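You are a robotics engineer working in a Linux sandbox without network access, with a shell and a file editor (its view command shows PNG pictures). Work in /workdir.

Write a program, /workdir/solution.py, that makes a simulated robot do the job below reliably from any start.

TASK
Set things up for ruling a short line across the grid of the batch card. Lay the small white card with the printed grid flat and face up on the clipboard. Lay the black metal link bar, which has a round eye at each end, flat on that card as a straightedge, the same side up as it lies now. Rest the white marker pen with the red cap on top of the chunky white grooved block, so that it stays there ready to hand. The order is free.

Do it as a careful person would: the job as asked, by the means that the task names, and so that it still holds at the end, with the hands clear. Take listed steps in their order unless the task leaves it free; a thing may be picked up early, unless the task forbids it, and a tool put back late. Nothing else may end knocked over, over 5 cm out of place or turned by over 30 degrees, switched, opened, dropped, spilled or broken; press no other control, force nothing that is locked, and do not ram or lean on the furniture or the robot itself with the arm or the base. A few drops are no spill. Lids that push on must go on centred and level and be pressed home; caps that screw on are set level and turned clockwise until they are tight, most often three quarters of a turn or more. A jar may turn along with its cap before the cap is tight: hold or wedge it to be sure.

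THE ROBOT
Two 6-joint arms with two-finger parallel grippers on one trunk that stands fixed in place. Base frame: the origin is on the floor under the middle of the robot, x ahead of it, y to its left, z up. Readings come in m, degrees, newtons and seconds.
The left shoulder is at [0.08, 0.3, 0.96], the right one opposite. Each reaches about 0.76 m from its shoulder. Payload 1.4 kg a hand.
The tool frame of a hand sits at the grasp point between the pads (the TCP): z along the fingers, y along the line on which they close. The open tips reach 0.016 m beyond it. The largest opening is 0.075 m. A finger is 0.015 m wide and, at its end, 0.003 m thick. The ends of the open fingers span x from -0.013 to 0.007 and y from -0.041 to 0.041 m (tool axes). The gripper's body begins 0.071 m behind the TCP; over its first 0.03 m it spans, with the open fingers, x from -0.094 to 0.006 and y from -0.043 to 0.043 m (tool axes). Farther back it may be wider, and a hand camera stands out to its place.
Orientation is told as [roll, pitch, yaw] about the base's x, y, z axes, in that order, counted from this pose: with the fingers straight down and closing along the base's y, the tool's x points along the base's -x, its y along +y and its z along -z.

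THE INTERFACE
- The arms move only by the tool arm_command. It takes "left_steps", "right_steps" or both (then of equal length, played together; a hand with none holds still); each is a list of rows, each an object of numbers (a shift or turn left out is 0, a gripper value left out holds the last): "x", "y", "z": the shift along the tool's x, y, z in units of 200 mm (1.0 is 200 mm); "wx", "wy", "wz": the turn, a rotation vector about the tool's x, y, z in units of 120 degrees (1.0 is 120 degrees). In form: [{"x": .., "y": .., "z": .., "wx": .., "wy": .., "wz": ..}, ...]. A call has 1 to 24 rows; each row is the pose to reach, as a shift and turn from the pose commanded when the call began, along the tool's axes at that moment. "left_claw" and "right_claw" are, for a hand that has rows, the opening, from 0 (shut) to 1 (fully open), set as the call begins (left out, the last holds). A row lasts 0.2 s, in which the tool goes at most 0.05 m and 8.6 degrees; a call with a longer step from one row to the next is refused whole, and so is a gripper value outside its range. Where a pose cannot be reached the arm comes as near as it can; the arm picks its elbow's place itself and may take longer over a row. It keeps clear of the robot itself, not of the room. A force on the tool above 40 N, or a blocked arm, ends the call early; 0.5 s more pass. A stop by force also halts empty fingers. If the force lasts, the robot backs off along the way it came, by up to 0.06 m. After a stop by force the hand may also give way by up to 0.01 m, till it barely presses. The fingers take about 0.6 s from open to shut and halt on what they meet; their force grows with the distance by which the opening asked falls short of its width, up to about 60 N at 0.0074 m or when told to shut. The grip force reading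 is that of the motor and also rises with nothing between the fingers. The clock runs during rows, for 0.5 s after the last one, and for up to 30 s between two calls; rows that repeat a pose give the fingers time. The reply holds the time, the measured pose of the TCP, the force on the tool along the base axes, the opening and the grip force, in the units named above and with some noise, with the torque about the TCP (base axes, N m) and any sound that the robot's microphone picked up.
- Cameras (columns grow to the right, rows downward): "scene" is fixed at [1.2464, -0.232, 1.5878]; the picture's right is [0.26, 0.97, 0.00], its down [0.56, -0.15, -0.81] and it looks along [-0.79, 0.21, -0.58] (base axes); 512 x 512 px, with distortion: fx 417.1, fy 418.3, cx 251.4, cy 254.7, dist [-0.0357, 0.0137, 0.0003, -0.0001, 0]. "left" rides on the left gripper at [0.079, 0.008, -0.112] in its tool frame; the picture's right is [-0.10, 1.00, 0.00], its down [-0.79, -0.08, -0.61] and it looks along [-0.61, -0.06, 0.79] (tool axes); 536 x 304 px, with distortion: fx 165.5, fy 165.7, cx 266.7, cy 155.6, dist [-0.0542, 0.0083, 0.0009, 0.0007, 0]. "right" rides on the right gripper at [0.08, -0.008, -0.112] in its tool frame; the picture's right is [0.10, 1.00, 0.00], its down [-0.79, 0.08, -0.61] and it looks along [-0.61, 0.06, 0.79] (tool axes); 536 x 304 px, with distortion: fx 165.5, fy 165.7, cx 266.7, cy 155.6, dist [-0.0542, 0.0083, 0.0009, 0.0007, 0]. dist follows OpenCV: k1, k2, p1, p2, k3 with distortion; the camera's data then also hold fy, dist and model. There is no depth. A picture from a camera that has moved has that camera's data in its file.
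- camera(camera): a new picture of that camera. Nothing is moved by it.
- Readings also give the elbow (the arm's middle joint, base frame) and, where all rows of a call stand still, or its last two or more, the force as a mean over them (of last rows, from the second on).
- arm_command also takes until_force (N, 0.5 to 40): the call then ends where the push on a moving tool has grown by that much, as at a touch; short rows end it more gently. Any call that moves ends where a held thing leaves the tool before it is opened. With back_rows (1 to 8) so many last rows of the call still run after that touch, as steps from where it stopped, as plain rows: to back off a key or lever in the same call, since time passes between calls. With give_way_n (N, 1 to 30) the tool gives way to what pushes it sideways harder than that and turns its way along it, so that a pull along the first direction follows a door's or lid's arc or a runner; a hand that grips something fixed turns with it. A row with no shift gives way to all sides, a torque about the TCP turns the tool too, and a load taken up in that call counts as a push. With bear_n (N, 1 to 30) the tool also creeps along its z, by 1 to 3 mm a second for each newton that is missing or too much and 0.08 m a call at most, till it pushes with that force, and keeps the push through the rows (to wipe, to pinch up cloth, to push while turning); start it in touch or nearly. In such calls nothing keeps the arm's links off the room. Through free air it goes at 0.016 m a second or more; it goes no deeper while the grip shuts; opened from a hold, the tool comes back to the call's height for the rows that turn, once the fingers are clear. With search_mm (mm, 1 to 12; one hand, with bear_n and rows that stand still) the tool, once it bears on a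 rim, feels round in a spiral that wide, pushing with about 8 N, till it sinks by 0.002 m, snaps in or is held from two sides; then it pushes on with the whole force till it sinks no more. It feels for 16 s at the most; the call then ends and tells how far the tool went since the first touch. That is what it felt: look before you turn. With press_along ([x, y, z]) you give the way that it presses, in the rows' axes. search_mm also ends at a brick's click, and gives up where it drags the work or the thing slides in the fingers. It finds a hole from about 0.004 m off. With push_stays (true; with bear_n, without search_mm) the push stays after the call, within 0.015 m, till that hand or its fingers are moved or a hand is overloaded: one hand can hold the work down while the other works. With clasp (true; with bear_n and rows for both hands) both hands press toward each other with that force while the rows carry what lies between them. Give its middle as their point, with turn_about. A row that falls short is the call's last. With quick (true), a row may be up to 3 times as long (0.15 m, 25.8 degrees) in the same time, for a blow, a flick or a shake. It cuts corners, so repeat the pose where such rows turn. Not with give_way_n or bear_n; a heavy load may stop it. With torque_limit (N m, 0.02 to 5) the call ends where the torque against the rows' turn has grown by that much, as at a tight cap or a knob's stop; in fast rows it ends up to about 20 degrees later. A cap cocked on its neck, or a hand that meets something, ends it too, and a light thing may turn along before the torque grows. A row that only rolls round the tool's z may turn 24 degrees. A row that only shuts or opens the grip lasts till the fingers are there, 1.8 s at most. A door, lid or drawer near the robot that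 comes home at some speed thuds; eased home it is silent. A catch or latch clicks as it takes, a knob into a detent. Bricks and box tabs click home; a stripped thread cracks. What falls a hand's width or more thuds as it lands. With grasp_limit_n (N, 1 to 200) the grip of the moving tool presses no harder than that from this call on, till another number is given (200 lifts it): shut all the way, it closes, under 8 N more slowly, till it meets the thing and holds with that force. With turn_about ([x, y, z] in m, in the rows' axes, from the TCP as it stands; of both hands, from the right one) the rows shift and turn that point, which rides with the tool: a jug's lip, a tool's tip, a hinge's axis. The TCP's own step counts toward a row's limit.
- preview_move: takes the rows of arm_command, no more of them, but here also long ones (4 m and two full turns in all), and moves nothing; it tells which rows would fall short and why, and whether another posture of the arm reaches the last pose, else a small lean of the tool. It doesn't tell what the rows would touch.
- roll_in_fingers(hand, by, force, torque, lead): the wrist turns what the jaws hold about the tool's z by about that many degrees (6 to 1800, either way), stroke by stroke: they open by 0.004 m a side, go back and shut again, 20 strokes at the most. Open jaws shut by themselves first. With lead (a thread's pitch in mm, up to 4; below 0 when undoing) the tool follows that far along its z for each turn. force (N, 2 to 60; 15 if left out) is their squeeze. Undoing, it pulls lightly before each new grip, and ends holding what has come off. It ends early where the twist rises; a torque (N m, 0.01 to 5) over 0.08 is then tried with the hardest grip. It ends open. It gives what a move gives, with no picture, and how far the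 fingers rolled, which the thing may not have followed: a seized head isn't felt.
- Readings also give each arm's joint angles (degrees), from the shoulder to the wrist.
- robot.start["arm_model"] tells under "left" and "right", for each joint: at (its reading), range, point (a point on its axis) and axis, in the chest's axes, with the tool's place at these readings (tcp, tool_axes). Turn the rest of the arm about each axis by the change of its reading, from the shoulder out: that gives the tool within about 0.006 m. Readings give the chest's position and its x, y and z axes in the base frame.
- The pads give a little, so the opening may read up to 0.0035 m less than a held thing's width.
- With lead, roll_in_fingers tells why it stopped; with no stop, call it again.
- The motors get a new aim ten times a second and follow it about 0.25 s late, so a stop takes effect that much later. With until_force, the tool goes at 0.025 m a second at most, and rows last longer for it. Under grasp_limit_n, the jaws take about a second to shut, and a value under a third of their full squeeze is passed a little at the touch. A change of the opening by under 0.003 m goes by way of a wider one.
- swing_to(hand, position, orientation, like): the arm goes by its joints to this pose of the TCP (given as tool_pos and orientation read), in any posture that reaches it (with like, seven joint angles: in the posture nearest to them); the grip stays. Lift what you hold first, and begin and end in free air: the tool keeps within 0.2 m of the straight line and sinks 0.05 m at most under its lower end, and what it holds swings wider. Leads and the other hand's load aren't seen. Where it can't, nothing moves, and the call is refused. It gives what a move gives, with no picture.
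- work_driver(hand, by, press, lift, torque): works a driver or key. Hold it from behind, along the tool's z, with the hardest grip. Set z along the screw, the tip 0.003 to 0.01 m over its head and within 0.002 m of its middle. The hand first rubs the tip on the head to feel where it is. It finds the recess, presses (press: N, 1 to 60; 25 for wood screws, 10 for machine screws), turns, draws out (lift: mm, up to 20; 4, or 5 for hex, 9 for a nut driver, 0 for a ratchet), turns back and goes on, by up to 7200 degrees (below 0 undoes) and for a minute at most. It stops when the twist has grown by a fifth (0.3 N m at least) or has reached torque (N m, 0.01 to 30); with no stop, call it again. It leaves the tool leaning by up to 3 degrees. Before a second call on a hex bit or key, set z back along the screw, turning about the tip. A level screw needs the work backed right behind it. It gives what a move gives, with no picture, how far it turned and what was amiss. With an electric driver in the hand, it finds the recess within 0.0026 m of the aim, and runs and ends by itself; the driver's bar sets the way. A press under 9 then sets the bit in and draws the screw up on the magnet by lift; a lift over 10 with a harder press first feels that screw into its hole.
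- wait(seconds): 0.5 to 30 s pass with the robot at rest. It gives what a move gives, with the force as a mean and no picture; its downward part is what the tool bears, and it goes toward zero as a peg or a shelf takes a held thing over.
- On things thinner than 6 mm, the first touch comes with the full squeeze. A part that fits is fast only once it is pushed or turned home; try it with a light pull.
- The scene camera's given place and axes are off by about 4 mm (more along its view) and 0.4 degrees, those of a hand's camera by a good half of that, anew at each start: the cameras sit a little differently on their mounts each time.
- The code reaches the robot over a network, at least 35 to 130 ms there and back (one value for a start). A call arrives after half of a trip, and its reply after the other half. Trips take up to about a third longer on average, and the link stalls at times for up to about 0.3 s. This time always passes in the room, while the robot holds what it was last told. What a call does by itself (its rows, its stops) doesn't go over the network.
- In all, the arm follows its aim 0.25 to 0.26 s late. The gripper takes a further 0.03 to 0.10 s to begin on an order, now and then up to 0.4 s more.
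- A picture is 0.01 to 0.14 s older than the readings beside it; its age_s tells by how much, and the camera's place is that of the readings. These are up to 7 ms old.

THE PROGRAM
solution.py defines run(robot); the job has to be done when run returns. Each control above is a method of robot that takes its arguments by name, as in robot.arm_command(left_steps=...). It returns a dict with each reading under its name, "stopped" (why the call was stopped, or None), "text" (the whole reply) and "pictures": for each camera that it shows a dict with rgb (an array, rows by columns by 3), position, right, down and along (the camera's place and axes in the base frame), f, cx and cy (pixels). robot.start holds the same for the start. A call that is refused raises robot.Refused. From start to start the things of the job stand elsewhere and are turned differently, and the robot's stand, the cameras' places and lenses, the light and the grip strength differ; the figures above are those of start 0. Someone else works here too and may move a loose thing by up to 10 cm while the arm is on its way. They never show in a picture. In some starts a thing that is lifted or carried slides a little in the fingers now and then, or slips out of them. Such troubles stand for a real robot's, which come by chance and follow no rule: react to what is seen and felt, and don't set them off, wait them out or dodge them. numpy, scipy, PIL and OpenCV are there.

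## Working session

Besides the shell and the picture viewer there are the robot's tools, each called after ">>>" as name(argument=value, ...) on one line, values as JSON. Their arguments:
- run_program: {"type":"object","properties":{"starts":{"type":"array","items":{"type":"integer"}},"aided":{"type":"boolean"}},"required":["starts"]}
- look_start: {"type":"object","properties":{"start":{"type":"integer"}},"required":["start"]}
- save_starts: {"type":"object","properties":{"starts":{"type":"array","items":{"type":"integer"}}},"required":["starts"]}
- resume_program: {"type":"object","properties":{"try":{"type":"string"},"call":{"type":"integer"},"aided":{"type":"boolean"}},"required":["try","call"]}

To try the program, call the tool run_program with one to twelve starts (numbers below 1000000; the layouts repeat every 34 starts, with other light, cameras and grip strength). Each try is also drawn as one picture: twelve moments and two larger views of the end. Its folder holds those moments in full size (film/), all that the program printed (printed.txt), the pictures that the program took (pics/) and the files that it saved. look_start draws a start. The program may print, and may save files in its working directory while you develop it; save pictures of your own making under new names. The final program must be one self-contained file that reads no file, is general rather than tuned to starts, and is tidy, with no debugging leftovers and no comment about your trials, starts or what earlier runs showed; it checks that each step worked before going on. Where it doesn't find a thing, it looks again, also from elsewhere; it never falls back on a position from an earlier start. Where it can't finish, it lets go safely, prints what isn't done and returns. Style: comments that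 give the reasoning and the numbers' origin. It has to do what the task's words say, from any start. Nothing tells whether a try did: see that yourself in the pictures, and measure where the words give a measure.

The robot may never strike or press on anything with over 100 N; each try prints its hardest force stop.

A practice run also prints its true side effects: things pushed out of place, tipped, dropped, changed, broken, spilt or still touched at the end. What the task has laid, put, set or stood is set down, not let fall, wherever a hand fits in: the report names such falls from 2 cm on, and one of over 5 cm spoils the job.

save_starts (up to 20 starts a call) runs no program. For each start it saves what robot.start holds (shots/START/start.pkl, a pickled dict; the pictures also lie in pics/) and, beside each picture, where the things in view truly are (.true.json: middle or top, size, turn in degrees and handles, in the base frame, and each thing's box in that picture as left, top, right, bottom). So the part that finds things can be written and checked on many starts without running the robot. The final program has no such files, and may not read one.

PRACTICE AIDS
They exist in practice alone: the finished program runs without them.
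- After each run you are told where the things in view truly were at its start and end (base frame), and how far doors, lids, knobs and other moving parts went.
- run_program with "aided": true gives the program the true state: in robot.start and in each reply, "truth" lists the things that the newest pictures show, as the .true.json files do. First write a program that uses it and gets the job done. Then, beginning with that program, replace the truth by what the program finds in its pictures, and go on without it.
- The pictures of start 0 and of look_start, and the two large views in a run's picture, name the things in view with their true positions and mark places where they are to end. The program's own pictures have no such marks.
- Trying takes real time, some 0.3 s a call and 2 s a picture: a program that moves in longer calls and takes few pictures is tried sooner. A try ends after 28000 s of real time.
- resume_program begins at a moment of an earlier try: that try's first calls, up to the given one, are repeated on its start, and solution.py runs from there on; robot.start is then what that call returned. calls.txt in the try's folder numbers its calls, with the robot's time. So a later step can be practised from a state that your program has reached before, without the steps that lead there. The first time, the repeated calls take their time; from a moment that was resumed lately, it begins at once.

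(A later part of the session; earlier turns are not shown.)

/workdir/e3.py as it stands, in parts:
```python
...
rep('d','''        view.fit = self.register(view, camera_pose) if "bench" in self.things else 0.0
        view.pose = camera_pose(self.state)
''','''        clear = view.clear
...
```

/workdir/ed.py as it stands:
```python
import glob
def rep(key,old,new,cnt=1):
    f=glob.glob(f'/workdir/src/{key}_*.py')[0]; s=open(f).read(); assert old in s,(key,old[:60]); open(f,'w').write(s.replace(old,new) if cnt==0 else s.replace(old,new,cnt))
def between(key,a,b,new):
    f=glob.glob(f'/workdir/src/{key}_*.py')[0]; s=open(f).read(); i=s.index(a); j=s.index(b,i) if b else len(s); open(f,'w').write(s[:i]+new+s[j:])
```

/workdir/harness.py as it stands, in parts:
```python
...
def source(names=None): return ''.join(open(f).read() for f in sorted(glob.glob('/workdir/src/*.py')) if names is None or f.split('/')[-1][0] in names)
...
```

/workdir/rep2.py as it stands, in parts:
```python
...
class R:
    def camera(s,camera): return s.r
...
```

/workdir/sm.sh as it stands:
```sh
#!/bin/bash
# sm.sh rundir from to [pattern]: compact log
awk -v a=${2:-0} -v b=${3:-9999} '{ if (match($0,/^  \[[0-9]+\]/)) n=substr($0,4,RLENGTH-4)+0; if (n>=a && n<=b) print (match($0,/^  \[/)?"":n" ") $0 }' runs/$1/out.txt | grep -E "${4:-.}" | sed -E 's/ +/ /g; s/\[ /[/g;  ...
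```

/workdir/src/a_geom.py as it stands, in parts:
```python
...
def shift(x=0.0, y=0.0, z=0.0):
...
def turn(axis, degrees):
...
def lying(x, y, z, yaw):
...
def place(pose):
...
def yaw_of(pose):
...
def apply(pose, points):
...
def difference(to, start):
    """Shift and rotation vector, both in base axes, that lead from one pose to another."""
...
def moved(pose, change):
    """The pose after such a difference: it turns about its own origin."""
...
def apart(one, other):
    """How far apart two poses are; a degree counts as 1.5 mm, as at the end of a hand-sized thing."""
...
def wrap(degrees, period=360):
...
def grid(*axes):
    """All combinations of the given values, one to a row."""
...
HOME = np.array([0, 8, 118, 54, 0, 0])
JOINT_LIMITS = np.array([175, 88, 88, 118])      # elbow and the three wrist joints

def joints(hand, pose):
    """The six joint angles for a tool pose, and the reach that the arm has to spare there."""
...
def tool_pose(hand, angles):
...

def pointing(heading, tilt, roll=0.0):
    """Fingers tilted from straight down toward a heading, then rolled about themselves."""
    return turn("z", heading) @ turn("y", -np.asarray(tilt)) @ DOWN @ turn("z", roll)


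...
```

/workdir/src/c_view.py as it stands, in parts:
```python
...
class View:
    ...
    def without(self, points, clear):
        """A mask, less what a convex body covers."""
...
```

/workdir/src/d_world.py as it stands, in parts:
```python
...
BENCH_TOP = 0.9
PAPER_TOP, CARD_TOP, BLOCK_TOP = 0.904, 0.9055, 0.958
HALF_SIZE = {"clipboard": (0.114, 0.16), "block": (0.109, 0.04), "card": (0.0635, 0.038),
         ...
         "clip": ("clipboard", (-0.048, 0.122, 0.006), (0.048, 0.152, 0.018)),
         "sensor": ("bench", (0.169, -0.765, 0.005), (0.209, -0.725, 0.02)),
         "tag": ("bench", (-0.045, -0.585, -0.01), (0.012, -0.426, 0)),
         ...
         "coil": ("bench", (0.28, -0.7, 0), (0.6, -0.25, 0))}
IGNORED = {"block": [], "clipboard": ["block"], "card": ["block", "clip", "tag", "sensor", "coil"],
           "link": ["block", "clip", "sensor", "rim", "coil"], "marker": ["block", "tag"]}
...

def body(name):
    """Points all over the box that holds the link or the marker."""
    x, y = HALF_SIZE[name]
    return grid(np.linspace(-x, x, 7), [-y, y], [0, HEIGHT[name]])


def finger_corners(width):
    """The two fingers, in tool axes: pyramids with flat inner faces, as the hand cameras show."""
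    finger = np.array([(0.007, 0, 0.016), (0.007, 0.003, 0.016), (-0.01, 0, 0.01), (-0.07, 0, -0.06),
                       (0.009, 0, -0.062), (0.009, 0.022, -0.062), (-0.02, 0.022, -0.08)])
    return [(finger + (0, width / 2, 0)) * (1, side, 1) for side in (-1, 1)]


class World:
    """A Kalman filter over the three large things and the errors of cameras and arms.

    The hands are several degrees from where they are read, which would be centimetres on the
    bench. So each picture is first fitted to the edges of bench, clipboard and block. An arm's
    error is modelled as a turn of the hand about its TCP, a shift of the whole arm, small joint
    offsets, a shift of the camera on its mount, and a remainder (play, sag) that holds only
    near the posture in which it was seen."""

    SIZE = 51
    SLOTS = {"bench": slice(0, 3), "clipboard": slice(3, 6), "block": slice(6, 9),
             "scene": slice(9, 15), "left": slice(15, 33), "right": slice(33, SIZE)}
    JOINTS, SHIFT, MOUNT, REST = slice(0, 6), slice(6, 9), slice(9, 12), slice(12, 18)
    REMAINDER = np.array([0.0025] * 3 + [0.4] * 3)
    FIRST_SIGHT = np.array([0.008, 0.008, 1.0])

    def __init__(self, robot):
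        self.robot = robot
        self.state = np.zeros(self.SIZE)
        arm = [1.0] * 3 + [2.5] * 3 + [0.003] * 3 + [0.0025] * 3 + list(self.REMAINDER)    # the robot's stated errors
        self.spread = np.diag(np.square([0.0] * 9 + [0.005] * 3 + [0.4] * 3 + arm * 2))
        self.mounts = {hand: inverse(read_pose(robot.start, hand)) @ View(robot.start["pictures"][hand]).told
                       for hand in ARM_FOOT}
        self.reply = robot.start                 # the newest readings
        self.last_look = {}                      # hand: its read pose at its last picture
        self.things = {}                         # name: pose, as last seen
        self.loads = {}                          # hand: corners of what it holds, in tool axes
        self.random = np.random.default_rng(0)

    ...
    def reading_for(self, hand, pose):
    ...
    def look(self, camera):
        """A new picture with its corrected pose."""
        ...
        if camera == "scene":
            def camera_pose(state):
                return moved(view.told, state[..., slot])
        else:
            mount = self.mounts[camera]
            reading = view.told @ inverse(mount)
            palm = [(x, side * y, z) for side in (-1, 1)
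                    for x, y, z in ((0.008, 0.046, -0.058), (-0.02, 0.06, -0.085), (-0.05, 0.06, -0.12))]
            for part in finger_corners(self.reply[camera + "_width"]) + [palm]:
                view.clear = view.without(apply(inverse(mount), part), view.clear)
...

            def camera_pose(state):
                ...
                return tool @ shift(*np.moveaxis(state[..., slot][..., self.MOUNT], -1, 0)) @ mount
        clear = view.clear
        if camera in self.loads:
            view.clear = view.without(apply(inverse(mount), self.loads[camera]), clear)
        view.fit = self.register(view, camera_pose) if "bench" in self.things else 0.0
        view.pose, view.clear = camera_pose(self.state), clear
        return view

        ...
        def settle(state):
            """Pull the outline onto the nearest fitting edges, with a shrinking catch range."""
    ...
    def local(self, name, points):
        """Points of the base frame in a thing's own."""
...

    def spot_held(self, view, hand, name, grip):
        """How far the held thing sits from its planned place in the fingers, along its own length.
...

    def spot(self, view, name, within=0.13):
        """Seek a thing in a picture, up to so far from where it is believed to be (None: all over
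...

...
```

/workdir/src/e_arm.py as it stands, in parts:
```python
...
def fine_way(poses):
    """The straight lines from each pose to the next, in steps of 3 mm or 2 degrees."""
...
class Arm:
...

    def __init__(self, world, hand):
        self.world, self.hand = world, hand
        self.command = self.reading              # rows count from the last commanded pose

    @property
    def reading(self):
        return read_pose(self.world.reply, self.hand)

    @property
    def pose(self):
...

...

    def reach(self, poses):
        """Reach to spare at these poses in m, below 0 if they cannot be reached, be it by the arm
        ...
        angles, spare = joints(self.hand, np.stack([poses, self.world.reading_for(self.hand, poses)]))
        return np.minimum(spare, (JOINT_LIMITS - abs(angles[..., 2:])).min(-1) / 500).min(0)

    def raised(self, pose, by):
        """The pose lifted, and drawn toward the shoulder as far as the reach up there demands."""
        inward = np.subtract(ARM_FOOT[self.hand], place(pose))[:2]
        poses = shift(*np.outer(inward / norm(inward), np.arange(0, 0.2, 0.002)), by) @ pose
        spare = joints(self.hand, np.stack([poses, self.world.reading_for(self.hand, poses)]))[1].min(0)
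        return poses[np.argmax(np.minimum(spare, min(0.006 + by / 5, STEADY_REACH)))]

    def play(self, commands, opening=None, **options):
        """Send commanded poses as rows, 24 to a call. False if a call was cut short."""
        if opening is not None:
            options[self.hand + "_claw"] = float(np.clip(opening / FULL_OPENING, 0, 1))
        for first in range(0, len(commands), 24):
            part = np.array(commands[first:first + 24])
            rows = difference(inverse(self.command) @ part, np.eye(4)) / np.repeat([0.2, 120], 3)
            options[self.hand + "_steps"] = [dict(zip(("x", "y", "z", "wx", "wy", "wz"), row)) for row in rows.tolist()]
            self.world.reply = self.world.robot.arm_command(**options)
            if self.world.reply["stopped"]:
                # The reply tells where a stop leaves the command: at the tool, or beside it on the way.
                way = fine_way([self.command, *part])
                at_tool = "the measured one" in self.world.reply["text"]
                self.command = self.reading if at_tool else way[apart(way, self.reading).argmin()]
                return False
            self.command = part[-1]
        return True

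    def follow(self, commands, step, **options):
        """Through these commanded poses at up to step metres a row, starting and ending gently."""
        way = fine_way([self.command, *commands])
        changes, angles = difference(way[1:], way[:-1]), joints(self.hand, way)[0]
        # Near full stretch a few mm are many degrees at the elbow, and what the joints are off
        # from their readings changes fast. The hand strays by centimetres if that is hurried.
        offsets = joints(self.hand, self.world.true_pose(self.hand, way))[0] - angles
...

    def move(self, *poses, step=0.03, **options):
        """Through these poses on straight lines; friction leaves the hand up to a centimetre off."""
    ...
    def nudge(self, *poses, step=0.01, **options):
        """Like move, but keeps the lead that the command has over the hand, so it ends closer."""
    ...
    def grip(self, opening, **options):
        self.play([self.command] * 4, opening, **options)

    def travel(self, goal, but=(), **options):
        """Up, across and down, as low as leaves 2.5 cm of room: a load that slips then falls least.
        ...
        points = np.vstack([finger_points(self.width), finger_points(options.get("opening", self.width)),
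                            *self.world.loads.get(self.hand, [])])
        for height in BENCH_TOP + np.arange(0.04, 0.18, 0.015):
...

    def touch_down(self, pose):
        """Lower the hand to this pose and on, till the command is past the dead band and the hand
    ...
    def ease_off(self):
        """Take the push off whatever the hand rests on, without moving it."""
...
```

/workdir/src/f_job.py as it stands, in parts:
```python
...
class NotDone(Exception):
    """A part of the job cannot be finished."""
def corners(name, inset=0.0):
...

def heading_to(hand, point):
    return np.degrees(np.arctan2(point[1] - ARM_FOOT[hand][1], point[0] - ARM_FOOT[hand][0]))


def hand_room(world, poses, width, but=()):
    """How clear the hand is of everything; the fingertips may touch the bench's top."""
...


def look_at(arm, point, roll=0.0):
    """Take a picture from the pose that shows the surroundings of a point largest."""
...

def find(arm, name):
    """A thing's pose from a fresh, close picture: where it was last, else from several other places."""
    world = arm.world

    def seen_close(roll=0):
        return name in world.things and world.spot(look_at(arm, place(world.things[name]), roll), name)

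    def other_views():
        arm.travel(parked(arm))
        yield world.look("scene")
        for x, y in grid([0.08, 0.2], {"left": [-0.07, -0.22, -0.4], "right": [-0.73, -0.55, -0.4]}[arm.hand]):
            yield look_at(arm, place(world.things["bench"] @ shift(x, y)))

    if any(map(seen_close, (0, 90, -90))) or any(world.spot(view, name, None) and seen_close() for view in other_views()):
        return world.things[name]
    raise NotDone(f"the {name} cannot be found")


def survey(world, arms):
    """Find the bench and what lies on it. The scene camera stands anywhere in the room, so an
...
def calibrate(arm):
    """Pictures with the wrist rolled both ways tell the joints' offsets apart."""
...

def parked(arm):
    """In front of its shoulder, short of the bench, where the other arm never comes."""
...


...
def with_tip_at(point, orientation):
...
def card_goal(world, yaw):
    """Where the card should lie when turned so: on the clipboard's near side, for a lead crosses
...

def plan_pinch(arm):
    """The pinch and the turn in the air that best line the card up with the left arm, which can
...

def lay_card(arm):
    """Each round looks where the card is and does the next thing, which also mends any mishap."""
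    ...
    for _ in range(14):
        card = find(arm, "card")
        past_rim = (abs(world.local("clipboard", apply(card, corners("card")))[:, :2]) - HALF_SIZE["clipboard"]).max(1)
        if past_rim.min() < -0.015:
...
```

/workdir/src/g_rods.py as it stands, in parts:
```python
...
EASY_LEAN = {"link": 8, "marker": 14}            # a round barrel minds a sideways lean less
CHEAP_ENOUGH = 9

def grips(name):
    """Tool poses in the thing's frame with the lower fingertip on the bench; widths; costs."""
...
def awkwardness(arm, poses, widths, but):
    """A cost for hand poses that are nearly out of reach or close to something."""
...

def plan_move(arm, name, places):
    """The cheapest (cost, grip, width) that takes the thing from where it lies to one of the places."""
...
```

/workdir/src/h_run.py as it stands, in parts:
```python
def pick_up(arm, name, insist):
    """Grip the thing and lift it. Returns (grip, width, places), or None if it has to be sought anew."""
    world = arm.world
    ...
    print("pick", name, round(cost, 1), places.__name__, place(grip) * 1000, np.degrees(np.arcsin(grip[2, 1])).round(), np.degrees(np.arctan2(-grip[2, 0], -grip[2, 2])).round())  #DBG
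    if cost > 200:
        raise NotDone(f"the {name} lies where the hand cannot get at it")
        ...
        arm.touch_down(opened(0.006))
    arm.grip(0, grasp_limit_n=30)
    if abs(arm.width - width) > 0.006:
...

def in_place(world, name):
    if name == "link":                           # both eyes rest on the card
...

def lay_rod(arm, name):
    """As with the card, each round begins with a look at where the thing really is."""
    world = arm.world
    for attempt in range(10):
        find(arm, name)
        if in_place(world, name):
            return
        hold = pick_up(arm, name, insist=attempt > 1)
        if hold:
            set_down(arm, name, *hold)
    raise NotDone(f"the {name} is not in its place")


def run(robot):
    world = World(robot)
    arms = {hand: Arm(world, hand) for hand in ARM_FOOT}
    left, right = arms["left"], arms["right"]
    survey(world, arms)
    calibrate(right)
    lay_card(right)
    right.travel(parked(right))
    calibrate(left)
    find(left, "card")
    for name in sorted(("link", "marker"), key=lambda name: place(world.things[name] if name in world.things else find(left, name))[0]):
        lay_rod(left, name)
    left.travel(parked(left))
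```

```bash
cd /workdir && cat > e.py <<'E'
from ed import *
rep('d','[1.0] * 3 + [2.5] * 3 + [0.003] * 3 + [0.0025] * 3','[0.5] * 3 + [2.8] * 3 + [0.002] * 3 + [0.0025] * 3')
between('d',"    bench. So each picture is first fitted","    SIZE = 51",'''    bench. So each picture is first fitted to the edges of bench, clipboard and block. An arm's
    error is modelled as joint offsets, large in the wrist, that leave the TCP's place nearly right
    in the home posture; a shift of the camera on its mount; and a remainder (play, sag) that holds
    only near the posture in which it was seen."""

''')
between('d','    def spot_held','    def spot(','')
rep('d','PAPER_TOP, CARD_TOP, BLOCK_TOP = 0.904, 0.9055, 0.958','PAPER_TOP, BLOCK_TOP = 0.904, 0.958')
# the load stays masked
rep('d','''        clear = view.clear
        if camera in self.loads:
            view.clear = view.without(apply(inverse(mount), self.loads[camera]), clear)
''','')
rep('d','view.pose, view.clear = camera_pose(self.state), clear','view.pose = camera_pose(self.state)')
rep('d','''finger_corners(self.reply[camera + "_width"]) + [palm]:''','''finger_corners(self.reply[camera + "_width"]) + [palm, self.loads[camera]]:''')
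rep('d','self.loads = {}                          # hand: corners of what it holds, in tool axes','self.loads = dict.fromkeys(ARM_FOOT, NO_LOAD)    # points of what each hand holds, in tool axes')
rep('d','\n\n\ndef body(name)','\nNO_LOAD = np.zeros((0, 3))\n\n\ndef body(name)')
rep('d','''         "sensor": (''','''         "link": ("link", (-0.058, -0.012, 0.002), (0.058, 0.012, 0.016)),
         "sensor": (''')
rep('d','"card": ["block", "clip",','"card": ["block", "link", "clip",')
rep('a','''def pointing(''','''def heading_to(hand, point):
    return np.degrees(np.arctan2(point[1] - ARM_FOOT[hand][1], point[0] - ARM_FOOT[hand][0]))


def pointing(''')
between('f','def heading_to','def hand_room','')
between('e','    def raised(','    def follow(','''    def raised(self, pose, by):
        """The pose lifted, and drawn in or tilted forward as far as elbow and wrist need up there."""
        inward, tilt = grid(np.arange(0, 0.16, 0.002), np.arange(0, 31, 2)).T
        ahead, left, up = turn("z", heading_to(self.hand, place(pose)))[:3, :3].T
        poses = moved(pose, np.hstack([by * up - np.outer(inward, ahead), -np.outer(tilt, left)]))
        angles, spare = joints(self.hand, np.stack([poses, self.world.reading_for(self.hand, poses)]))
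        spare = np.minimum(spare, (JOINT_LIMITS[3] - angles[..., 3]) / 250).min(0)
        return poses[np.argmax(np.minimum(spare, min(0.006 + by / 5, STEADY_REACH)) - inward / 50 - tilt / 5000)]

    def play(self, commands, opening=None, **options):
        """Send commanded poses as rows, 24 to a call. False if a call was cut short."""
        if opening is not None:
            options[self.hand + "_claw"] = float(np.clip(opening / FULL_OPENING, 0, 1))
        # A row beyond a joint's range would end the call.
        commands = tool_pose(self.hand, joints(self.hand, np.array(commands))[0].clip(1 - JOINT_LIMITS, JOINT_LIMITS - 1))
        for part in np.split(commands, range(24, len(commands), 24)):
            rows = difference(inverse(self.command) @ part, np.eye(4)) / np.repeat([0.2, 120], 3)
            options[self.hand + "_steps"] = [dict(zip(("x", "y", "z", "wx", "wy", "wz"), row)) for row in rows.tolist()]
            reply = self.world.reply = self.world.robot.arm_command(**options)
            if self.holding and (self.width < self.least_width or "left the tool" in reply["text"]):
                self.world.loads[self.hand] = NO_LOAD
            if reply["stopped"] or "out of reach" in reply["text"]:
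                # The reply tells where a stop leaves the command: at the tool, or beside it on the way.
                way = fine_way([self.command, *part])
                at_tool = "the measured one" in reply["text"]
                self.command = self.reading if at_tool else way[apart(way, self.reading).argmin()]
                return False
            self.command = part[-1]
        return True

''')
rep('a','JOINT_LIMITS = np.array([175, 88, 88, 118])      # elbow and the three wrist joints','JOINT_LIMITS = np.array([148, 118, 175, 88, 88, 118])')
rep('e','(JOINT_LIMITS - abs(angles[..., 2:]))','(JOINT_LIMITS - abs(angles))')
rep('e','''from the last commanded pose
''','''from the last commanded pose
        self.least_width = 0.0                   # fingers that close further have lost their load
''')
rep('e','''    def reach(self''','''    @property
    def holding(self):
        return len(self.world.loads[self.hand]) > 0

    def reach(self''')
rep('e','''        self.play([self.command] * 4, opening, **options)
''','''        self.world.loads[self.hand] = NO_LOAD
        return self.play([self.command] * 4, opening, **options)

    def take(self, load, widths, force):
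        """Shut the fingers. They hold the load if they come to rest between these two widths."""
        if self.grip(0, grasp_limit_n=force) and widths[0] < self.width < widths[1]:
            self.world.loads[self.hand], self.least_width = load, widths[0]
        return self.holding
''')
rep('e','*self.world.loads.get(self.hand, [])])','self.world.loads[self.hand]])')

# ---- card
rep('f','''def survey(''','''def confirm(world, view, name):
    """Check that a thing is still there, in this picture or else with the scene camera."""
    return world.spot(view, name, 0) or world.spot(world.look("scene"), name)


def survey(''')
between('f','def plan_pinch(','def lay_card(','''def letting_go(tip, heading, roll):
    """The hand stood up steeply and 3 cm open, with the lower fingertip just above this point."""
    orientation = pointing(heading, 42, roll)
    return with_tip_at(tip + (0, 0, 0.004), orientation) @ shift(y=0.015 * np.sign(orientation[..., 2, 1]))


def plan_pinch(arm):
    """The pinch and the turn in the air that best line the card up with the left arm, which can
    lay the link only roughly pointing away from its shoulder. Returns pose, heading, roll, turn."""
    world = arm.world
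    card = world.things["card"]
    face = apply(card, grid(np.linspace(-1, 1, 64), np.linspace(-1, 1, 39), 0) * (*HALF_SIZE["card"], 0))
    middle = np.average(face, 0, np.maximum(-world.local("bench", face)[:, 0], 0))       # of the overhang
    front = middle[0] - world.local("bench", [middle])[0, 0]
    rim = face[abs(face[:, 1] - middle[1]) < 0.002, 0].min()
    spot = np.array([min(front - 0.003, rim + 0.024), middle[1], BENCH_TOP])
    heading, tilt, roll, turned = grid(range(-35, 36, 5), range(62, 83, 4), [-90, 90], range(-60, 141, 5)).T
    pinches = with_tip_at(spot + (0, 0, 0.005), pointing(heading, tilt, roll))
    goals = card_goal(world, yaw_of(card) + turned)
    tips = place(goals @ inverse(card) @ shift(*spot))
    skew = wrap(yaw_of(goals) - heading_to("left", place(card_goal(world, -30.0))), 180)
    cost = (skew / 12)**2 + (heading / 18)**2 + ((82 - tilt) / 15)**2
    for poses, width in ((pinches, PINCH_OPENING), (shift(-STAND_OFF) @ pinches, PINCH_OPENING),
                         (with_tip_at(tips + (0, 0, 0.04), pointing(heading + turned, 64, roll)), 0),
                         (shift(z=0.01) @ letting_go(tips, heading + turned, roll), 0)):
        cost += (np.maximum(0.01 - arm.reach(poses), 0) / 0.003)**2
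        cost += (np.maximum(0.015 - hand_room(world, poses, width), 0) / 0.004)**2
    best = cost.argmin()
    print("pinch", heading[best], tilt[best], roll[best], turned[best], round(cost[best], 1), "goal", place(goals[best]) * 1000, yaw_of(goals[best]).round())  #DBG
    return pinches[best], heading[best], roll[best], turned[best]


def pinch_card(arm, pinch, level):
    """Take the overhang, one finger above and one below. Returns the tool's pose in the card's
    frame, in which it has the level orientation, or None if the fingers have missed."""
    world = arm.world
    before = shift(-STAND_OFF) @ pinch
    arm.grip(0, grasp_limit_n=200)
    empty = arm.width                            # the card adds little more than a millimetre to this
    arm.travel(shift(z=0.06) @ before, opening=PINCH_OPENING)
    world.look(arm.hand)
    arm.move(before)
    world.look(arm.hand)
    arm.settle(before, 0.004)
    if not arm.nudge(pinch) or difference(arm.command, arm.reading)[0] > 0.005:
        arm.move(shift(-0.008) @ arm.pose)       # the lower finger has met the bench's rim
    world.look(arm.hand)  #DBG
    grip = inverse(world.things["card"]) @ with_tip_at(np.append(apply(arm.pose, [TIP])[0, :2], BENCH_TOP), level)
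    if not arm.take(apply(inverse(grip), corners("card")), (empty + 0.0005, empty + 0.008), 200):
        arm.grip(PINCH_OPENING)
        arm.move(before, shift(z=0.06) @ before, step=0.015)
        return None
    # In over the bench at once, so that the card cannot fall to the floor.
    arm.move(shift(0.01, 0, 0.04) @ pinch, shift(0.05, 0, 0.065) @ pinch, step=0.015)
    return grip


def carry_card(arm):
    """Take the card from the bench's edge to the clipboard."""
    world = arm.world
    pinch, heading, roll, turned = plan_pinch(arm)
    grip = pinch_card(arm, pinch, pointing(heading, 90, roll))
    if not arm.holding:
        return
    heading, yaw = heading + turned, yaw_of(world.things["card"]) + turned
    length, ahead = world.loads[arm.hand][:, 2].max() - TIP[2], turn("z", heading)[:3, 0]

    def landing():
        """The far edge lands first, with the card as flat as the hand's body allows."""
        slopes = np.arange(18.0, 36, 2)
        rise = np.outer(1 - np.cos(np.radians(slopes)), ahead) + np.outer(np.sin(np.radians(slopes)), (0, 0, 1))
        poses = with_tip_at(apply(card_goal(world, yaw) @ grip, [TIP]) + length * rise, pointing(heading, 90 - slopes, roll))
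        return poses[np.argmax(np.minimum(hand_room(world, poses, 0), 0.018) + np.minimum(arm.reach(poses), 0.005))]

    if bring_over(arm, "card", landing, "clipboard"):
        arm.nudge(landing())
        arm.settle(landing(), 0.003)
    if not arm.holding:
        return note_fall(arm, "card", grip)
    world.look(arm.hand)  #DBG
    # The near edge rides down on the lower finger, which is then stood up steeply and drawn
    # away: on a shallow slope the pad's friction would take the card along.
    world.things["card"] = card_goal(world, yaw)
    steep = letting_go(apply(world.things["card"] @ grip, [TIP])[0], heading, roll)
    arm.grip(0.012)
    arm.nudge(steep, step=0.006, opening=0.03)
    world.look(arm.hand)  #DBG
    arm.nudge(shift(*-0.04 * ahead[:2], 0.008) @ steep)
    world.look(arm.hand)  #DBG
    arm.move(arm.raised(arm.pose, 0.05))


''')
rep('f','''in tool axes

''','''in tool axes
PINCH_OPENING = 0.055                # keeps the lower finger above the rim's lower edge
STAND_OFF = 0.04                     # from the pinch, to clear the overhang on the way down

''')
rep('f','''def parked(''','''def bring_over(arm, name, landing, support=None):
    """Carry the held thing to 3 cm above landing(), and follow its support if that has been moved."""
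    for _ in range(3):
        aim = landing()
        arrived = arm.travel(arm.raised(aim, 0.03), [name])
        if not arm.holding:
            break
        view = arm.world.look(arm.hand)
        if support:
            confirm(arm.world, view, support)
        if arrived and apart(landing(), aim) < 0.025:
            break
    return arm.holding


def note_fall(arm, name, grip):
    """A thing that has slipped out is first sought right under the hand."""
    pose = arm.pose @ inverse(grip)
    arm.world.things[name] = lying(*place(pose)[:2], BENCH_TOP, yaw_of(pose))


def parked(''')
# find gives the picture
between('f','def find(','    def other_views','''def find(arm, name):
    """Record a thing from a fresh, close picture, and return that. It is sought where it was
    last, then with the scene camera, then all along the arm's half of the bench."""
    world = arm.world

    def close_views():
        for roll in (0, 90, -90) if name in world.things else ():
            yield look_at(arm, place(world.things[name]), roll)
        for view in other_views():
            if world.spot(view, name, None):
                yield look_at(arm, place(world.things[name]))

''')
between('f','    if any(map(seen_close','    raise NotDone(f"the {name} cannot be found")','''    for view in close_views():
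        if world.spot(view, name):
            return view
''')
rep('f','''        card = find(arm, "card")
        past_rim = (abs(world.local("clipboard", apply(card, corners("card")))[:, :2])''','''        confirm(world, find(arm, "card"), "clipboard")
        past_rim = (abs(world.local("clipboard", apply(world.things["card"], corners("card")))[:, :2])''')

# ---- rods
between('h','    arm.grip(0, grasp_limit_n=30)','def in_place','''    if not arm.take(apply(inverse(grip), body(name)), (width - 0.006, width + 0.006), 30):
        arm.grip(width + play)
    arm.move(hover, step=0.012)
    return (grip, places) if arm.holding else None


def set_down(arm, name, grip, places):
    """Carry the thing to the best of the places, lower it till it rests, and let go.
    False if it slips out before."""
    world, width = arm.world, arm.width

    def landing():
        """Should its support have been moved out of reach, the thing goes back on the bench."""
        goals, costs = rated_places(arm, name, places, grip, width)
        if costs.min(initial=1e9) > HOPELESS:
            return world.things[name] @ grip
        return goals[costs.argmin()] @ grip

    if bring_over(arm, name, landing, SUPPORT[name] if places is final_places else None):
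        goal = landing()
        arm.settle(arm.raised(goal, 0.015))
        if arm.holding:
            arm.touch_down(goal)
            arm.ease_off()
            world.look(arm.hand)  #DBG
            world.things[name] = goal @ inverse(grip)
    laid = arm.holding
    if not laid:
        note_fall(arm, name, grip)
    arm.grip(width + 0.012)
    # A leaning hand leaves along its fingers, for the lower one lies under the thing's flank.
    side = arm.pose[:3, 1]
    away = shift(*0.025 * ((0, 0, 1) - side * side[2])) @ arm.pose
    arm.nudge(arm.raised(away, 0), arm.raised(away, 0.025))
    return laid


''')
rep('h','(grip, width, places), or None','(grip, places), or None')
rep('h','if cost > 200:','if cost > HOPELESS:')
rep('g','CHEAP_ENOUGH = 9','SUPPORT = {"card": "clipboard", "link": "card", "marker": "block"}\nCHEAP_ENOUGH, HOPELESS = 9, 200')
between('g','def plan_move','','''def rated_places(arm, name, places, poses, widths):
    """The places, and the cost of laying the thing there with each of these grips."""
    goals, costs = places(arm.world, name)
    but = [name, SUPPORT[name]] if places is final_places else [name]
    return goals, (costs + awkwardness(arm, goals[:, None] @ poses, widths + 0.01, but).T).T


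def plan_move(arm, name, places):
    """The cheapest (cost, grip, width) that takes the thing from where it lies to one of the places."""
    poses, widths, costs = grips(name)
    costs = costs + awkwardness(arm, arm.world.things[name] @ poses, widths + 0.018, [name])
    keep = np.argsort(costs)[:500]
    poses, widths = poses[keep], widths[keep]
    costs = costs[keep] + rated_places(arm, name, places, poses, widths)[1].min(0, initial=1e9)
    return costs.min(), poses[costs.argmin()], widths[costs.argmin()]
''')
between('h','def lay_rod','','''def lay_rod(arm, name):
    """As with the card, each round begins with a look at where the thing really is. One that has
    slipped is set down anew even if it has fallen into its place."""
    world, laid = arm.world, True
    for attempt in range(10):
        view = find(arm, name)
        if laid and in_place(world, name):
            if not confirm(world, view, SUPPORT[name]):
                find(arm, SUPPORT[name])
            if in_place(world, name):
                return
        hold = pick_up(arm, name, insist=attempt > 1)
        if hold:
            laid = set_down(arm, name, *hold)
    raise NotDone(f"the {name} will not stay on the {SUPPORT[name]}")


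# ------------------------------------------------------------------------------------------
# The whole job
# ------------------------------------------------------------------------------------------


def withdraw(arm):
    """Set down whatever is still held, right where it is, and clear the bench."""
    if arm.holding:
        for _ in range(5):
            if arm.touch_down(arm.pose) > -0.02:
                break
        arm.grip(arm.width + 0.02)
    if apart(arm.pose, parked(arm)) > 0.04:
        arm.travel(parked(arm))


def run(robot):
    world = World(robot)
    arms = {hand: Arm(world, hand) for hand in ARM_FOOT}
    left, right = arms["left"], arms["right"]
    try:
        survey(world, arms)
    except (NotDone, robot.Refused) as trouble:
        print(f"Nothing is done: {trouble}.")
        return

    def attempt(arm, name):
        try:
            if arm.hand not in calibrated:
                calibrate(arm)
                calibrated.add(arm.hand)
            if name == "card":
                lay_card(arm)
            else:
                lay_rod(arm, name)
        except (NotDone, robot.Refused) as trouble:
            print(f"The {name} is not on the {SUPPORT[name]}: {trouble}.")
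            withdraw(arm)

    calibrated = set()
    attempt(right, "card")
    withdraw(right)
    calibrate(left)
    calibrated.add("left")
    find(left, "card")
    for name in ("link", "marker"):
        if name not in world.things:
            find(left, name)
    for name in sorted(("link", "marker"), key=lambda name: place(world.things[name])[0]):
        attempt(left, name)
    withdraw(left)
''')
E
python3 e.py && cat > t.py <<'E'
from harness import *
exec(source())
q=np.random.default_rng(0).uniform([-60,-20,20,-85,-80,-115],[60,70,170,85,80,115],(2000,6)); P=tool_pose('left',q); ok=(q[:,1]+q[:,2]+q[:,3]>30)&(q[:,1]+q[:,2]+q[:,3]<200)&(place(P)[:,0]>.3); print((apart(tool_pose('left',joints('left',P)[0]),P)[ok]>1e-6).sum(),(abs(joints('left',P)[0]-q)[ok].max(1)>1e-4).sum(),ok.sum())
E
python3 t.py
```

```text
0 0 1136
```

>>> run_program(starts=[3,7,8,13,14,17], aided=true)

```text
start 3: the program ran to its end; ended at 256 s after 151 calls; force stops 0; side effects: none; picture: runs/017_start3/film.png
truly, at the start (base frame, m): index card middle [0.521, -0.278, 0.901], turned -53.0 degrees; clipboard middle [0.555, 0.046, 0.91], turned 179.0 degrees; link arm middle [0.627, 0.421, 0.907], turned 175.0 degrees; marker pen middle [0.507, 0.397, 0.909], turned -88.0 degrees; white nest block middle [0.542, 0.268, 0.935], turned -180.0 degrees; near fixture clamp middle [0.537, -0.487, 1.013], turned to 31.0 degrees (shut 0.0, open 95.0); black link arm bush middle [0.584, 0.425, 0.92], slid to 0.0 (shut 0.0, open 0.01); red tag middle [0.443, -0.045, 0.879], turned 0.0 degrees; near fixture swing stop middle [0.67, -0.363, 1.043], turned to -90.0 degrees (shut -90.0, open 0.0); sensor lead middle [0.731, -0.45, 0.931]; purple nutrunner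 bit middle [0.496, -0.8, 0.889], turned to 0.0 degrees (shut 0.0, open 360.0)
truly, at the end (base frame, m): index card middle [0.529, 0.08, 0.907], turned -29.0 degrees; clipboard middle [0.553, 0.046, 0.91], turned 179.0 degrees; link arm middle [0.535, 0.077, 0.915], turned 151.0 degrees; marker pen middle [0.527, 0.29, 0.968], turned -180.0 degrees; white nest block middle [0.542, 0.267, 0.935], turned -179.0 degrees; near fixture clamp middle [0.537, -0.487, 1.013], turned to 31.0 degrees (shut 0.0, open 95.0); black link arm bush middle [0.497, 0.098, 0.928], slid to 0.0 (shut 0.0, open 0.01); red tag middle [0.443, -0.045, 0.879], turned 0.0 degrees; near fixture swing stop middle [0.67, -0.363, 1.043], turned to -90.0 degrees (shut -90.0, open 0.0); round sensor connector middle [0.685, -0.156, 0.907], turned 1.0 degrees
truly, parts that move: near fixture clamp turns from 0 (shut) to 95 (open) degrees: 31 at the start, 31 to 31 on the way, 31 at the end; black link arm bush slides from 0 (shut) to 10 (open) mm: 0 at the start, 0 to 0 on the way, 0 at the end; near fixture swing stop turns from -90 (shut) to 0 (open) degrees: -90 at the start, -90 to -90 on the way, -90 at the end; purple nutrunner bit turns from 0 (shut) to 360 (open) degrees: 0 at the start, 0 to 0 on the way, 0 at the end

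start 7: the program ran to its end; ended at 311 s after 183 calls; force stops 0; side effects: none; picture: runs/017_start7/film.png
truly, at the start (base frame, m): index card middle [0.567, -0.384, 0.901], turned -160.0 degrees; clipboard middle [0.615, -0.003, 0.91], turned 1.0 degrees; link arm middle [0.726, 0.373, 0.907], turned -175.0 degrees; marker pen middle [0.637, 0.313, 0.909], turned -179.0 degrees; white nest block middle [0.634, 0.239, 0.935], turned 5.0 degrees; near fixture clamp middle [0.587, -0.537, 1.013], turned to 31.0 degrees (shut 0.0, open 95.0); black link arm bush middle [0.683, 0.369, 0.92], slid to 0.0 (shut 0.0, open 0.01); near fixture swing stop middle [0.72, -0.413, 1.043], turned to -90.0 degrees (shut -90.0, open 0.0); red tag middle [0.493, -0.095, 0.879], turned 0.0 degrees; purple nutrunner bit middle [0.546, -0.85, 0.889], turned to 0.0 degrees (shut 0.0, open 360.0); sensor lead middle [0.781, -0.5, 0.931]; thin grey lead middle [0.791, 0.12, 0.906]
truly, at the end (base frame, m): index card middle [0.586, 0.039, 0.907], turned 174.0 degrees; clipboard middle [0.615, -0.002, 0.91], turned 1.0 degrees; link arm middle [0.588, 0.032, 0.915], turned 173.0 degrees; marker pen middle [0.633, 0.215, 0.969], turned -174.0 degrees; white nest block middle [0.634, 0.235, 0.935], turned 5.0 degrees; red tag middle [0.493, -0.095, 0.879], turned 0.0 degrees; near fixture clamp middle [0.587, -0.537, 1.013], turned to 31.0 degrees (shut 0.0, open 95.0); black link arm bush middle [0.545, 0.038, 0.928], slid to 0.0 (shut 0.0, open 0.01); near fixture swing stop middle [0.72, -0.413, 1.043], turned to -90.0 degrees (shut -90.0, open 0.0); round sensor connector middle [0.714, -0.191, 0.907], turned 1.0 degrees
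truly, parts that move: near fixture clamp turns from 0 (shut) to 95 (open) degrees: 31 at the start, 31 to 31 on the way, 31 at the end; black link arm bush slides from 0 (shut) to 10 (open) mm: 0 at the start, 0 to 0 on the way, 0 at the end; near fixture swing stop turns from -90 (shut) to 0 (open) degrees: -90 at the start, -90 to -90 on the way, -90 at the end; purple nutrunner bit turns from 0 (shut) to 360 (open) degrees: 0 at the start, 0 to 0 on the way, 0 at the end

start 8: the program ran to its end; ended at 315 s after 163 calls; force stops 0; side effects: link tipped; link on the floor; link was dropped, not set down; picture: runs/017_start8/film.png
truly, at the start (base frame, m): index card middle [0.575, -0.338, 0.901], turned 32.0 degrees; clipboard middle [0.636, -0.013, 0.91], turned 2.0 degrees; link arm middle [0.653, 0.348, 0.907], turned 5.0 degrees; marker pen middle [0.62, 0.3, 0.909], turned 0.0 degrees; white nest block middle [0.633, 0.212, 0.935], turned -2.0 degrees; near fixture clamp middle [0.587, -0.537, 1.013], turned to 31.0 degrees (shut 0.0, open 95.0); black link arm bush middle [0.696, 0.352, 0.92], slid to 0.0 (shut 0.0, open 0.01); near fixture swing stop middle [0.72, -0.413, 1.043], turned to -90.0 degrees (shut -90.0, open 0.0); red tag middle [0.493, -0.095, 0.879], turned 0.0 degrees; sensor lead middle [0.781, -0.5, 0.931]; thin grey lead middle [0.794, 0.127, 0.906]
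truly, at the end (base frame, m): index card middle [0.603, 0.007, 0.906], turned 129.0 degrees; clipboard middle [0.635, -0.015, 0.91], turned 2.0 degrees; link arm middle [0.324, 0.443, 0.014], turned 115.0 degrees; marker pen middle [0.637, 0.188, 0.969], turned -2.0 degrees; white nest block middle [0.633, 0.213, 0.935], turned -2.0 degrees; red tag middle [0.493, -0.095, 0.879], turned 0.0 degrees; near fixture clamp middle [0.587, -0.537, 1.013], turned to 31.0 degrees (shut 0.0, open 95.0); near fixture swing stop middle [0.72, -0.413, 1.043], turned to -90.0 degrees (shut -90.0, open 0.0)
truly, parts that move: near fixture clamp turns from 0 (shut) to 95 (open) degrees: 31 at the start, 31 to 31 on the way, 31 at the end; black link arm bush slides from 0 (shut) to 10 (open) mm: 0 at the start, 0 to 0 on the way, 0 at the end; near fixture swing stop turns from -90 (shut) to 0 (open) degrees: -90 at the start, -90 to -90 on the way, -90 at the end

start 13: the program ran to its end; ended at 256 s after 158 calls; force stops 0; side effects: none; picture: runs/017_start13/film.png
truly, at the start (base frame, m): index card middle [0.594, -0.314, 0.901], turned 91.0 degrees; clipboard middle [0.636, -0.013, 0.91], turned 2.0 degrees; link arm middle [0.578, 0.375, 0.907], turned 1.0 degrees; marker pen middle [0.685, 0.339, 0.909], turned 68.0 degrees; white nest block middle [0.645, 0.204, 0.935], turned 0.0 degrees; red tag middle [0.493, -0.095, 0.879], turned 0.0 degrees; black link arm bush middle [0.621, 0.376, 0.92], slid to 0.0 (shut 0.0, open 0.01); near fixture clamp middle [0.587, -0.537, 1.013], turned to 31.0 degrees (shut 0.0, open 95.0); round sensor connector middle [0.735, -0.195, 0.907], turned 9.0 degrees; near fixture swing stop middle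 [0.72, -0.413, 1.043], turned to -90.0 degrees (shut -90.0, open 0.0); thin grey lead middle [0.794, 0.115, 0.906]; sensor lead middle [0.781, -0.5, 0.931]
truly, at the end (base frame, m): index card middle [0.608, 0.014, 0.906], turned 146.0 degrees; clipboard middle [0.634, -0.014, 0.91], turned 2.0 degrees; link arm middle [0.612, 0.011, 0.914], turned -34.0 degrees; marker pen middle [0.606, 0.181, 0.969], turned 1.0 degrees; white nest block middle [0.645, 0.204, 0.935], turned 0.0 degrees; red tag middle [0.493, -0.095, 0.879], turned 0.0 degrees; near fixture clamp middle [0.587, -0.537, 1.013], turned to 31.0 degrees (shut 0.0, open 95.0); near fixture swing stop middle [0.72, -0.413, 1.043], turned to -90.0 degrees (shut -90.0, open 0.0)
truly, parts that move: black link arm bush slides from 0 (shut) to 10 (open) mm: 0 at the start, 0 to 0 on the way, 0 at the end; near fixture clamp turns from 0 (shut) to 95 (open) degrees: 31 at the start, 31 to 31 on the way, 31 at the end; near fixture swing stop turns from -90 (shut) to 0 (open) degrees: -90 at the start, -90 to -90 on the way, -90 at the end

start 14: the program ran to its end; ended at 530 s after 361 calls; force stops 0; side effects: none; picture: runs/017_start14/film.png
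truly, at the start (base frame, m): index card middle [0.554, -0.344, 0.901], turned 141.0 degrees; clipboard middle [0.636, -0.013, 0.91], turned 2.0 degrees; link arm middle [0.569, 0.341, 0.907], turned 95.0 degrees; marker pen middle [0.701, 0.311, 0.909], turned 172.0 degrees; white nest block middle [0.645, 0.204, 0.935], turned 0.0 degrees; black link arm bush middle [0.565, 0.384, 0.92], slid to 0.0 (shut 0.0, open 0.01); near fixture clamp middle [0.587, -0.537, 1.013], turned to 31.0 degrees (shut 0.0, open 95.0); near fixture swing stop middle [0.72, -0.413, 1.043], turned to -90.0 degrees (shut -90.0, open 0.0); purple nutrunner bit middle [0.546, -0.85, 0.889], turned to 0.0 degrees (shut 0.0, open 360.0); red tag middle [0.493, -0.095, 0.879], turned 0.0 degrees; sensor lead middle [0.781, -0.5, 0.931]; thin grey lead middle [0.794, 0.115, 0.906]
truly, at the end (base frame, m): index card middle [0.614, 0.029, 0.906], turned 154.0 degrees; clipboard middle [0.635, -0.013, 0.91], turned 2.0 degrees; link arm middle [0.616, 0.036, 0.914], turned 159.0 degrees; marker pen middle [0.647, 0.184, 0.969], turned -180.0 degrees; white nest block middle [0.645, 0.204, 0.935], turned 0.0 degrees; red tag middle [0.493, -0.095, 0.879], turned 0.0 degrees; near fixture clamp middle [0.587, -0.537, 1.013], turned to 31.0 degrees (shut 0.0, open 95.0); black link arm bush middle [0.576, 0.051, 0.927], slid to 0.0 (shut 0.0, open 0.01); near fixture swing stop middle [0.72, -0.413, 1.043], turned to -90.0 degrees (shut -90.0, open 0.0)
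truly, parts that move: black link arm bush slides from 0 (shut) to 10 (open) mm: 0 at the start, 0 to 0 on the way, 0 at the end; near fixture clamp turns from 0 (shut) to 95 (open) degrees: 31 at the start, 31 to 31 on the way, 31 at the end; near fixture swing stop turns from -90 (shut) to 0 (open) degrees: -90 at the start, -90 to -90 on the way, -90 at the end; purple nutrunner bit turns from 0 (shut) to 360 (open) degrees: 0 at the start, 0 to 0 on the way, 0 at the end

start 17: the program ran to its end; ended at 249 s after 145 calls; force stops 0; side effects: none; picture: runs/017_start17/film.png
truly, at the start (base frame, m): index card middle [0.569, -0.389, 0.901], turned 96.0 degrees; clipboard middle [0.636, -0.013, 0.91], turned 2.0 degrees; link arm middle [0.744, 0.388, 0.907], turned 176.0 degrees; marker pen middle [0.697, 0.307, 0.909], turned 166.0 degrees; white nest block middle [0.645, 0.204, 0.935], turned 0.0 degrees; near fixture clamp middle [0.587, -0.537, 1.013], turned to 31.0 degrees (shut 0.0, open 95.0); black link arm bush middle [0.701, 0.39, 0.92], slid to 0.0 (shut 0.0, open 0.01); purple nutrunner bit middle [0.546, -0.85, 0.889], turned to 0.0 degrees (shut 0.0, open 360.0); near fixture swing stop middle [0.72, -0.413, 1.043], turned to -90.0 degrees (shut -90.0, open 0.0); red tag middle [0.493, -0.095, 0.879], turned 0.0 degrees; sensor lead middle [0.781, -0.5, 0.931]; thin grey lead middle [0.794, 0.115, 0.906]
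truly, at the end (base frame, m): index card middle [0.611, 0.021, 0.906], turned 148.0 degrees; clipboard middle [0.634, -0.014, 0.91], turned 2.0 degrees; link arm middle [0.617, 0.03, 0.914], turned 163.0 degrees; marker pen middle [0.641, 0.182, 0.969], turned 179.0 degrees; white nest block middle [0.645, 0.204, 0.935], turned 0.0 degrees; red tag middle [0.493, -0.095, 0.879], turned 0.0 degrees; near fixture clamp middle [0.587, -0.537, 1.013], turned to 31.0 degrees (shut 0.0, open 95.0); black link arm bush middle [0.576, 0.043, 0.927], slid to 0.0 (shut 0.0, open 0.01); near fixture swing stop middle [0.72, -0.413, 1.043], turned to -90.0 degrees (shut -90.0, open 0.0)
truly, parts that move: near fixture clamp turns from 0 (shut) to 95 (open) degrees: 31 at the start, 31 to 31 on the way, 31 at the end; black link arm bush slides from 0 (shut) to 10 (open) mm: 0 at the start, 0 to 0 on the way, 0 at the end; purple nutrunner bit turns from 0 (shut) to 360 (open) degrees: 0 at the start, 0 to 0 on the way, 0 at the end; near fixture swing stop turns from -90 (shut) to 0 (open) degrees: -90 at the start, -90 to -90 on the way, -90 at the end
```

```bash
cd /workdir && ./sm.sh 017_start8 108 140; tail -8 runs/017_start8/out.txt | cut -c1-200; ./sm.sh 017_start14 0 999 'pick |pinch |TRUE|NotDone|stop|thud|reach| NO ' | cut -c1-160
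```

```text
 [109] look left fit 0.52
109 TRUE marker=[0.637, 0.189, 0.969] y-2 t8
 [110] 186s attempt/set_down/grip n4 [595 190 979] lead [0 1 -0] 0 F [3 -2 2] w 27 0 
 [111] 188s set_down/nudge n10 [587 193 1013] lead [-1 2 12] 1 F [-1 1 -2] w 27 0 
 [112] 191s look_at/travel/move n9 [595 152 1021] lead [-0 -1 6] 1 F [1 1 -1] w 74 0 
 [114] look left fit 0.53
114 TRUE marker=[0.637, 0.188, 0.969] y-2 t18
114 spot marker ok 0.65 [647 187 958] -3 err [10 -1] -1 tilt 18 z 0.969
114 spot block ok 0.55 [635 211 900] -1 err [2 -1] 1
 [115] 197s look_at/travel/move n12 [594 344 993] lead [-0 0 4] 0 F [7 0 2] w 74 0 
 [117] look left fit 0.54
117 spot link ok 0.83 [655 348 900] 5 err [2 -0] 0
117 pick link 0 final_places [-15 0 15] 0 48.0
 [118] 201s pick_up/travel/move n3 [637 345 962] lead [1 0 -8] 0 F [3 1 3] w 55 0 
 [120] look left fit 0.55
120 spot link ok 0.74 [655 346 900] 4 err [2 -1] -1
 [121] 205s pick_up/settle/nudge n5 [641 346 939] lead [-0 -0 -8] 0 F [-5 0 1] w 55 0 
 [122] 206s pick_up/settle/nudge n1 [638 345 933] lead [-0 -0 -3] 0 F [2 1 0] w 55 0 
 [123] 207s pick_up/touch_down n3 [639 346 923] lead [-1 -0 -9] 0 F [2 -1 3] w 55 0 
 [124] 208s pick_up/touch_down n1 [639 345 917] lead [-0 -1 -8] 0 F [1 0 2] w 55 0 
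 [125] 209s pick_up/touch_down n1 [641 345 917] lead [-2 -1 -12] 1 F [-1 1 2] w 55 0 
 [127] look left fit 0.33
 [128] 214s pick_up/take/grip n4 [642 345 916] lead [-3 -1 -12] 1 F [-4 0 2] w 18 30 
 [129] 216s pick_up/move n9 [635 345 935] lead [4 0 18] 2 F [-2 -1 -4] w 18 30 
 [130] 219s bring_over/travel/move n19 [609 196 1024] lead [0 0 0] 0 F [0 0 0] w 0 32 stopped in row 10 (left hand): the held thing left the tool; the commanded pose is now the measured one heard: thud stopped in row 10 
 [131] 220s attempt/set_down/grip n4 [609 197 1024] lead [0 -0 0] 0 F [2 0 1] w 31 0 heard: thud
 [132] 223s set_down/nudge n12 [591 201 1069] lead [-3 0 4] 0 F [6 0 3] w 31 0 
 [133] 226s look_at/travel/move n10 [564 230 1019] lead [-0 0 8] 0 F [-3 -1 -2] w 74 0 
 [135] look left fit 0.59
135 TRUE link=[0.324, 0.443, 0.014] y115 t90
135 spot link NO 0.25 [611 179 900] -28 err [287 -263] -143 tilt 90 z 0.014
 [136] 234s look_at/travel/move n16 [622 176 1059] lead [0 -4 -0] 0 F [-13 5 -5] w 74 0 
 [138] look left fit 0.55
138 spot link NO 0.26 [639 175 900] -21 err [315 -267] -136 tilt 90 z 0.014
 [140] 244s look_at/travel/move n28 [622 192 1050] lead [0 -1 7] 1 F [6 -1 1] w 74 0 
  [157] 297s look_at/travel/move n10 [ 602.8  190.5 1016.7] lead [-0.2 -2.9 11.2] 1.2 F [-2  2 -3] w 74.5 0.0 
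  [159] look left fit 0.51 [ 0.1  1.5 -1.1  0.1 -0.1 -0.1]
      spot link NO 0.25 [636.  184.3 900. ] -32 err [ 312.  -258.7] -147 tilt 90 z 0.014
  [160] 306s look_at/travel/move n9 [ 583.1   51.3 1030.2] lead [-0.3 -3.5 -2. ] 0.7 F [-9  5 -4] w 74.5 0.0 
  [162] look left fit 0.54 [-0.1 -1.4 -2.4  0.1 -0.1  0. ]
      spot link NO 0.29 [616.  189.3 900. ] -30 err [ 292.  -253.7] -145 tilt 90 z 0.014
The link is not on the card: the link cannot be found.
  [163] 315s withdraw/travel/move n16 [ 300.2  326.4 1007.6] lead [-0.6  3.   0.7] 0.9 F [ 4 -1  1] w 74.5 0.0 
34 TRUE card=[0.552, -0.344, 0.901] y141 t0
37 TRUE card=[0.547, -0.343, 0.901] y141 t0
42 pinch 0 78 90 10 0 goal [604 10 904] 151.0
58 TRUE card=[0.611, 0.008, 0.956] y149 t18
61 TRUE card=[0.612, 0.033, 0.925] y150 t17
65 TRUE card=[0.614, 0.035, 0.911] y148 t5
68 TRUE card=[0.613, 0.033, 0.906] y150 t0
84 spot card NO 0.41 [626 30 904] 146 err [13 -2] -4
104 spot card NO 0.39 [622 36 904] 152 err [11 6] 2
118 TRUE card=[0.614, 0.032, 0.906] y150 t0
121 TRUE card=[0.612, 0.031, 0.913] y150 t14
121 spot card NO 0.29 [625 41 904] 136 err [13 10] -14 tilt 14 z 0.913
126 TRUE card=[0.613, 0.032, 0.906] y150 t0
135 TRUE card=[0.615, 0.033, 0.906] y150 t0
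138 TRUE card=[0.613, 0.031, 0.906] y150 t0
138 spot card NO 0.41 [616 34 904] 148 err [3 3] -2
155 TRUE card=[0.612, 0.029, 0.914] y151 t14
155 spot card NO 0.42 [624 32 904] 144 err [12 3] -7 tilt 14 z 0.914
160 TRUE card=[0.613, 0.03, 0.906] y151 t0
172 TRUE card=[0.612, 0.029, 0.914] y151 t14
177 TRUE card=[0.613, 0.03, 0.906] y151 t0
186 TRUE card=[0.613, 0.03, 0.906] y152 t0
189 TRUE card=[0.612, 0.029, 0.913] y152 t13
194 TRUE card=[0.613, 0.03, 0.906] y152 t0
206 TRUE card=[0.612, 0.029, 0.913] y152 t14
206 spot card NO 0.35 [626 34 904] 147 err [14 5] -5 tilt 14 z 0.913
211 TRUE card=[0.613, 0.03, 0.906] y152 t0
220 TRUE card=[0.615, 0.031, 0.906] y152 t0
223 TRUE card=[0.613, 0.029, 0.914] y153 t14
223 spot card NO 0.42 [625 31 904] 146 err [12 2] -7 tilt 14 z 0.914
228 TRUE card=[0.614, 0.03, 0.906] y153 t0
237 TRUE card=[0.616, 0.031, 0.906] y153 t0
240 TRUE card=[0.614, 0.029, 0.914] y153 t14
240 spot card NO 0.40 [629 33 904] 145 err [15 4] -8 tilt 14 z 0.914
245 TRUE card=[0.614, 0.03, 0.906] y153 t0
254 TRUE card=[0.616, 0.032, 0.906] y154 t0
257 spot card NO 0.40 [630 30 904] 165 err [15 -0] 11
274 TRUE card=[0.614, 0.029, 0.906] y154 t0
293 pick link 4 final_places [-10 1 18] 10 45.0
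296 TRUE link=[0.539, 0.338, 0.907] y92 t0
296 spot link NO 0.45 [548 338 900] 79 err [9 0] -13
297 spot link NO 0.46 [548 341 900] 101 err [9 3] 9
300 pick link 4 final_places [-10 1 18] 10 45.0
303 spot link NO 0.43 [545 338 900] 83 err [6 0] -9
316 TRUE link=[0.601, 0.026, 0.939] y155 t7
316 spot card NO 0.38 [614 30 904] 154 err [0 1] -0
325 TRUE link=[0.616, 0.036, 0.916] y159 t7
330 TRUE link=[0.616, 0.036, 0.914] y159 t0
333 pick marker 0 final_places [7 -0 15] 0 48.0
348 TRUE marker=[0.638, 0.186, 0.986] y180 t3
355 TRUE marker=[0.647, 0.184, 0.97] y-180 t1
360 TRUE marker=[0.647, 0.184, 0.969] y-180 t0
```

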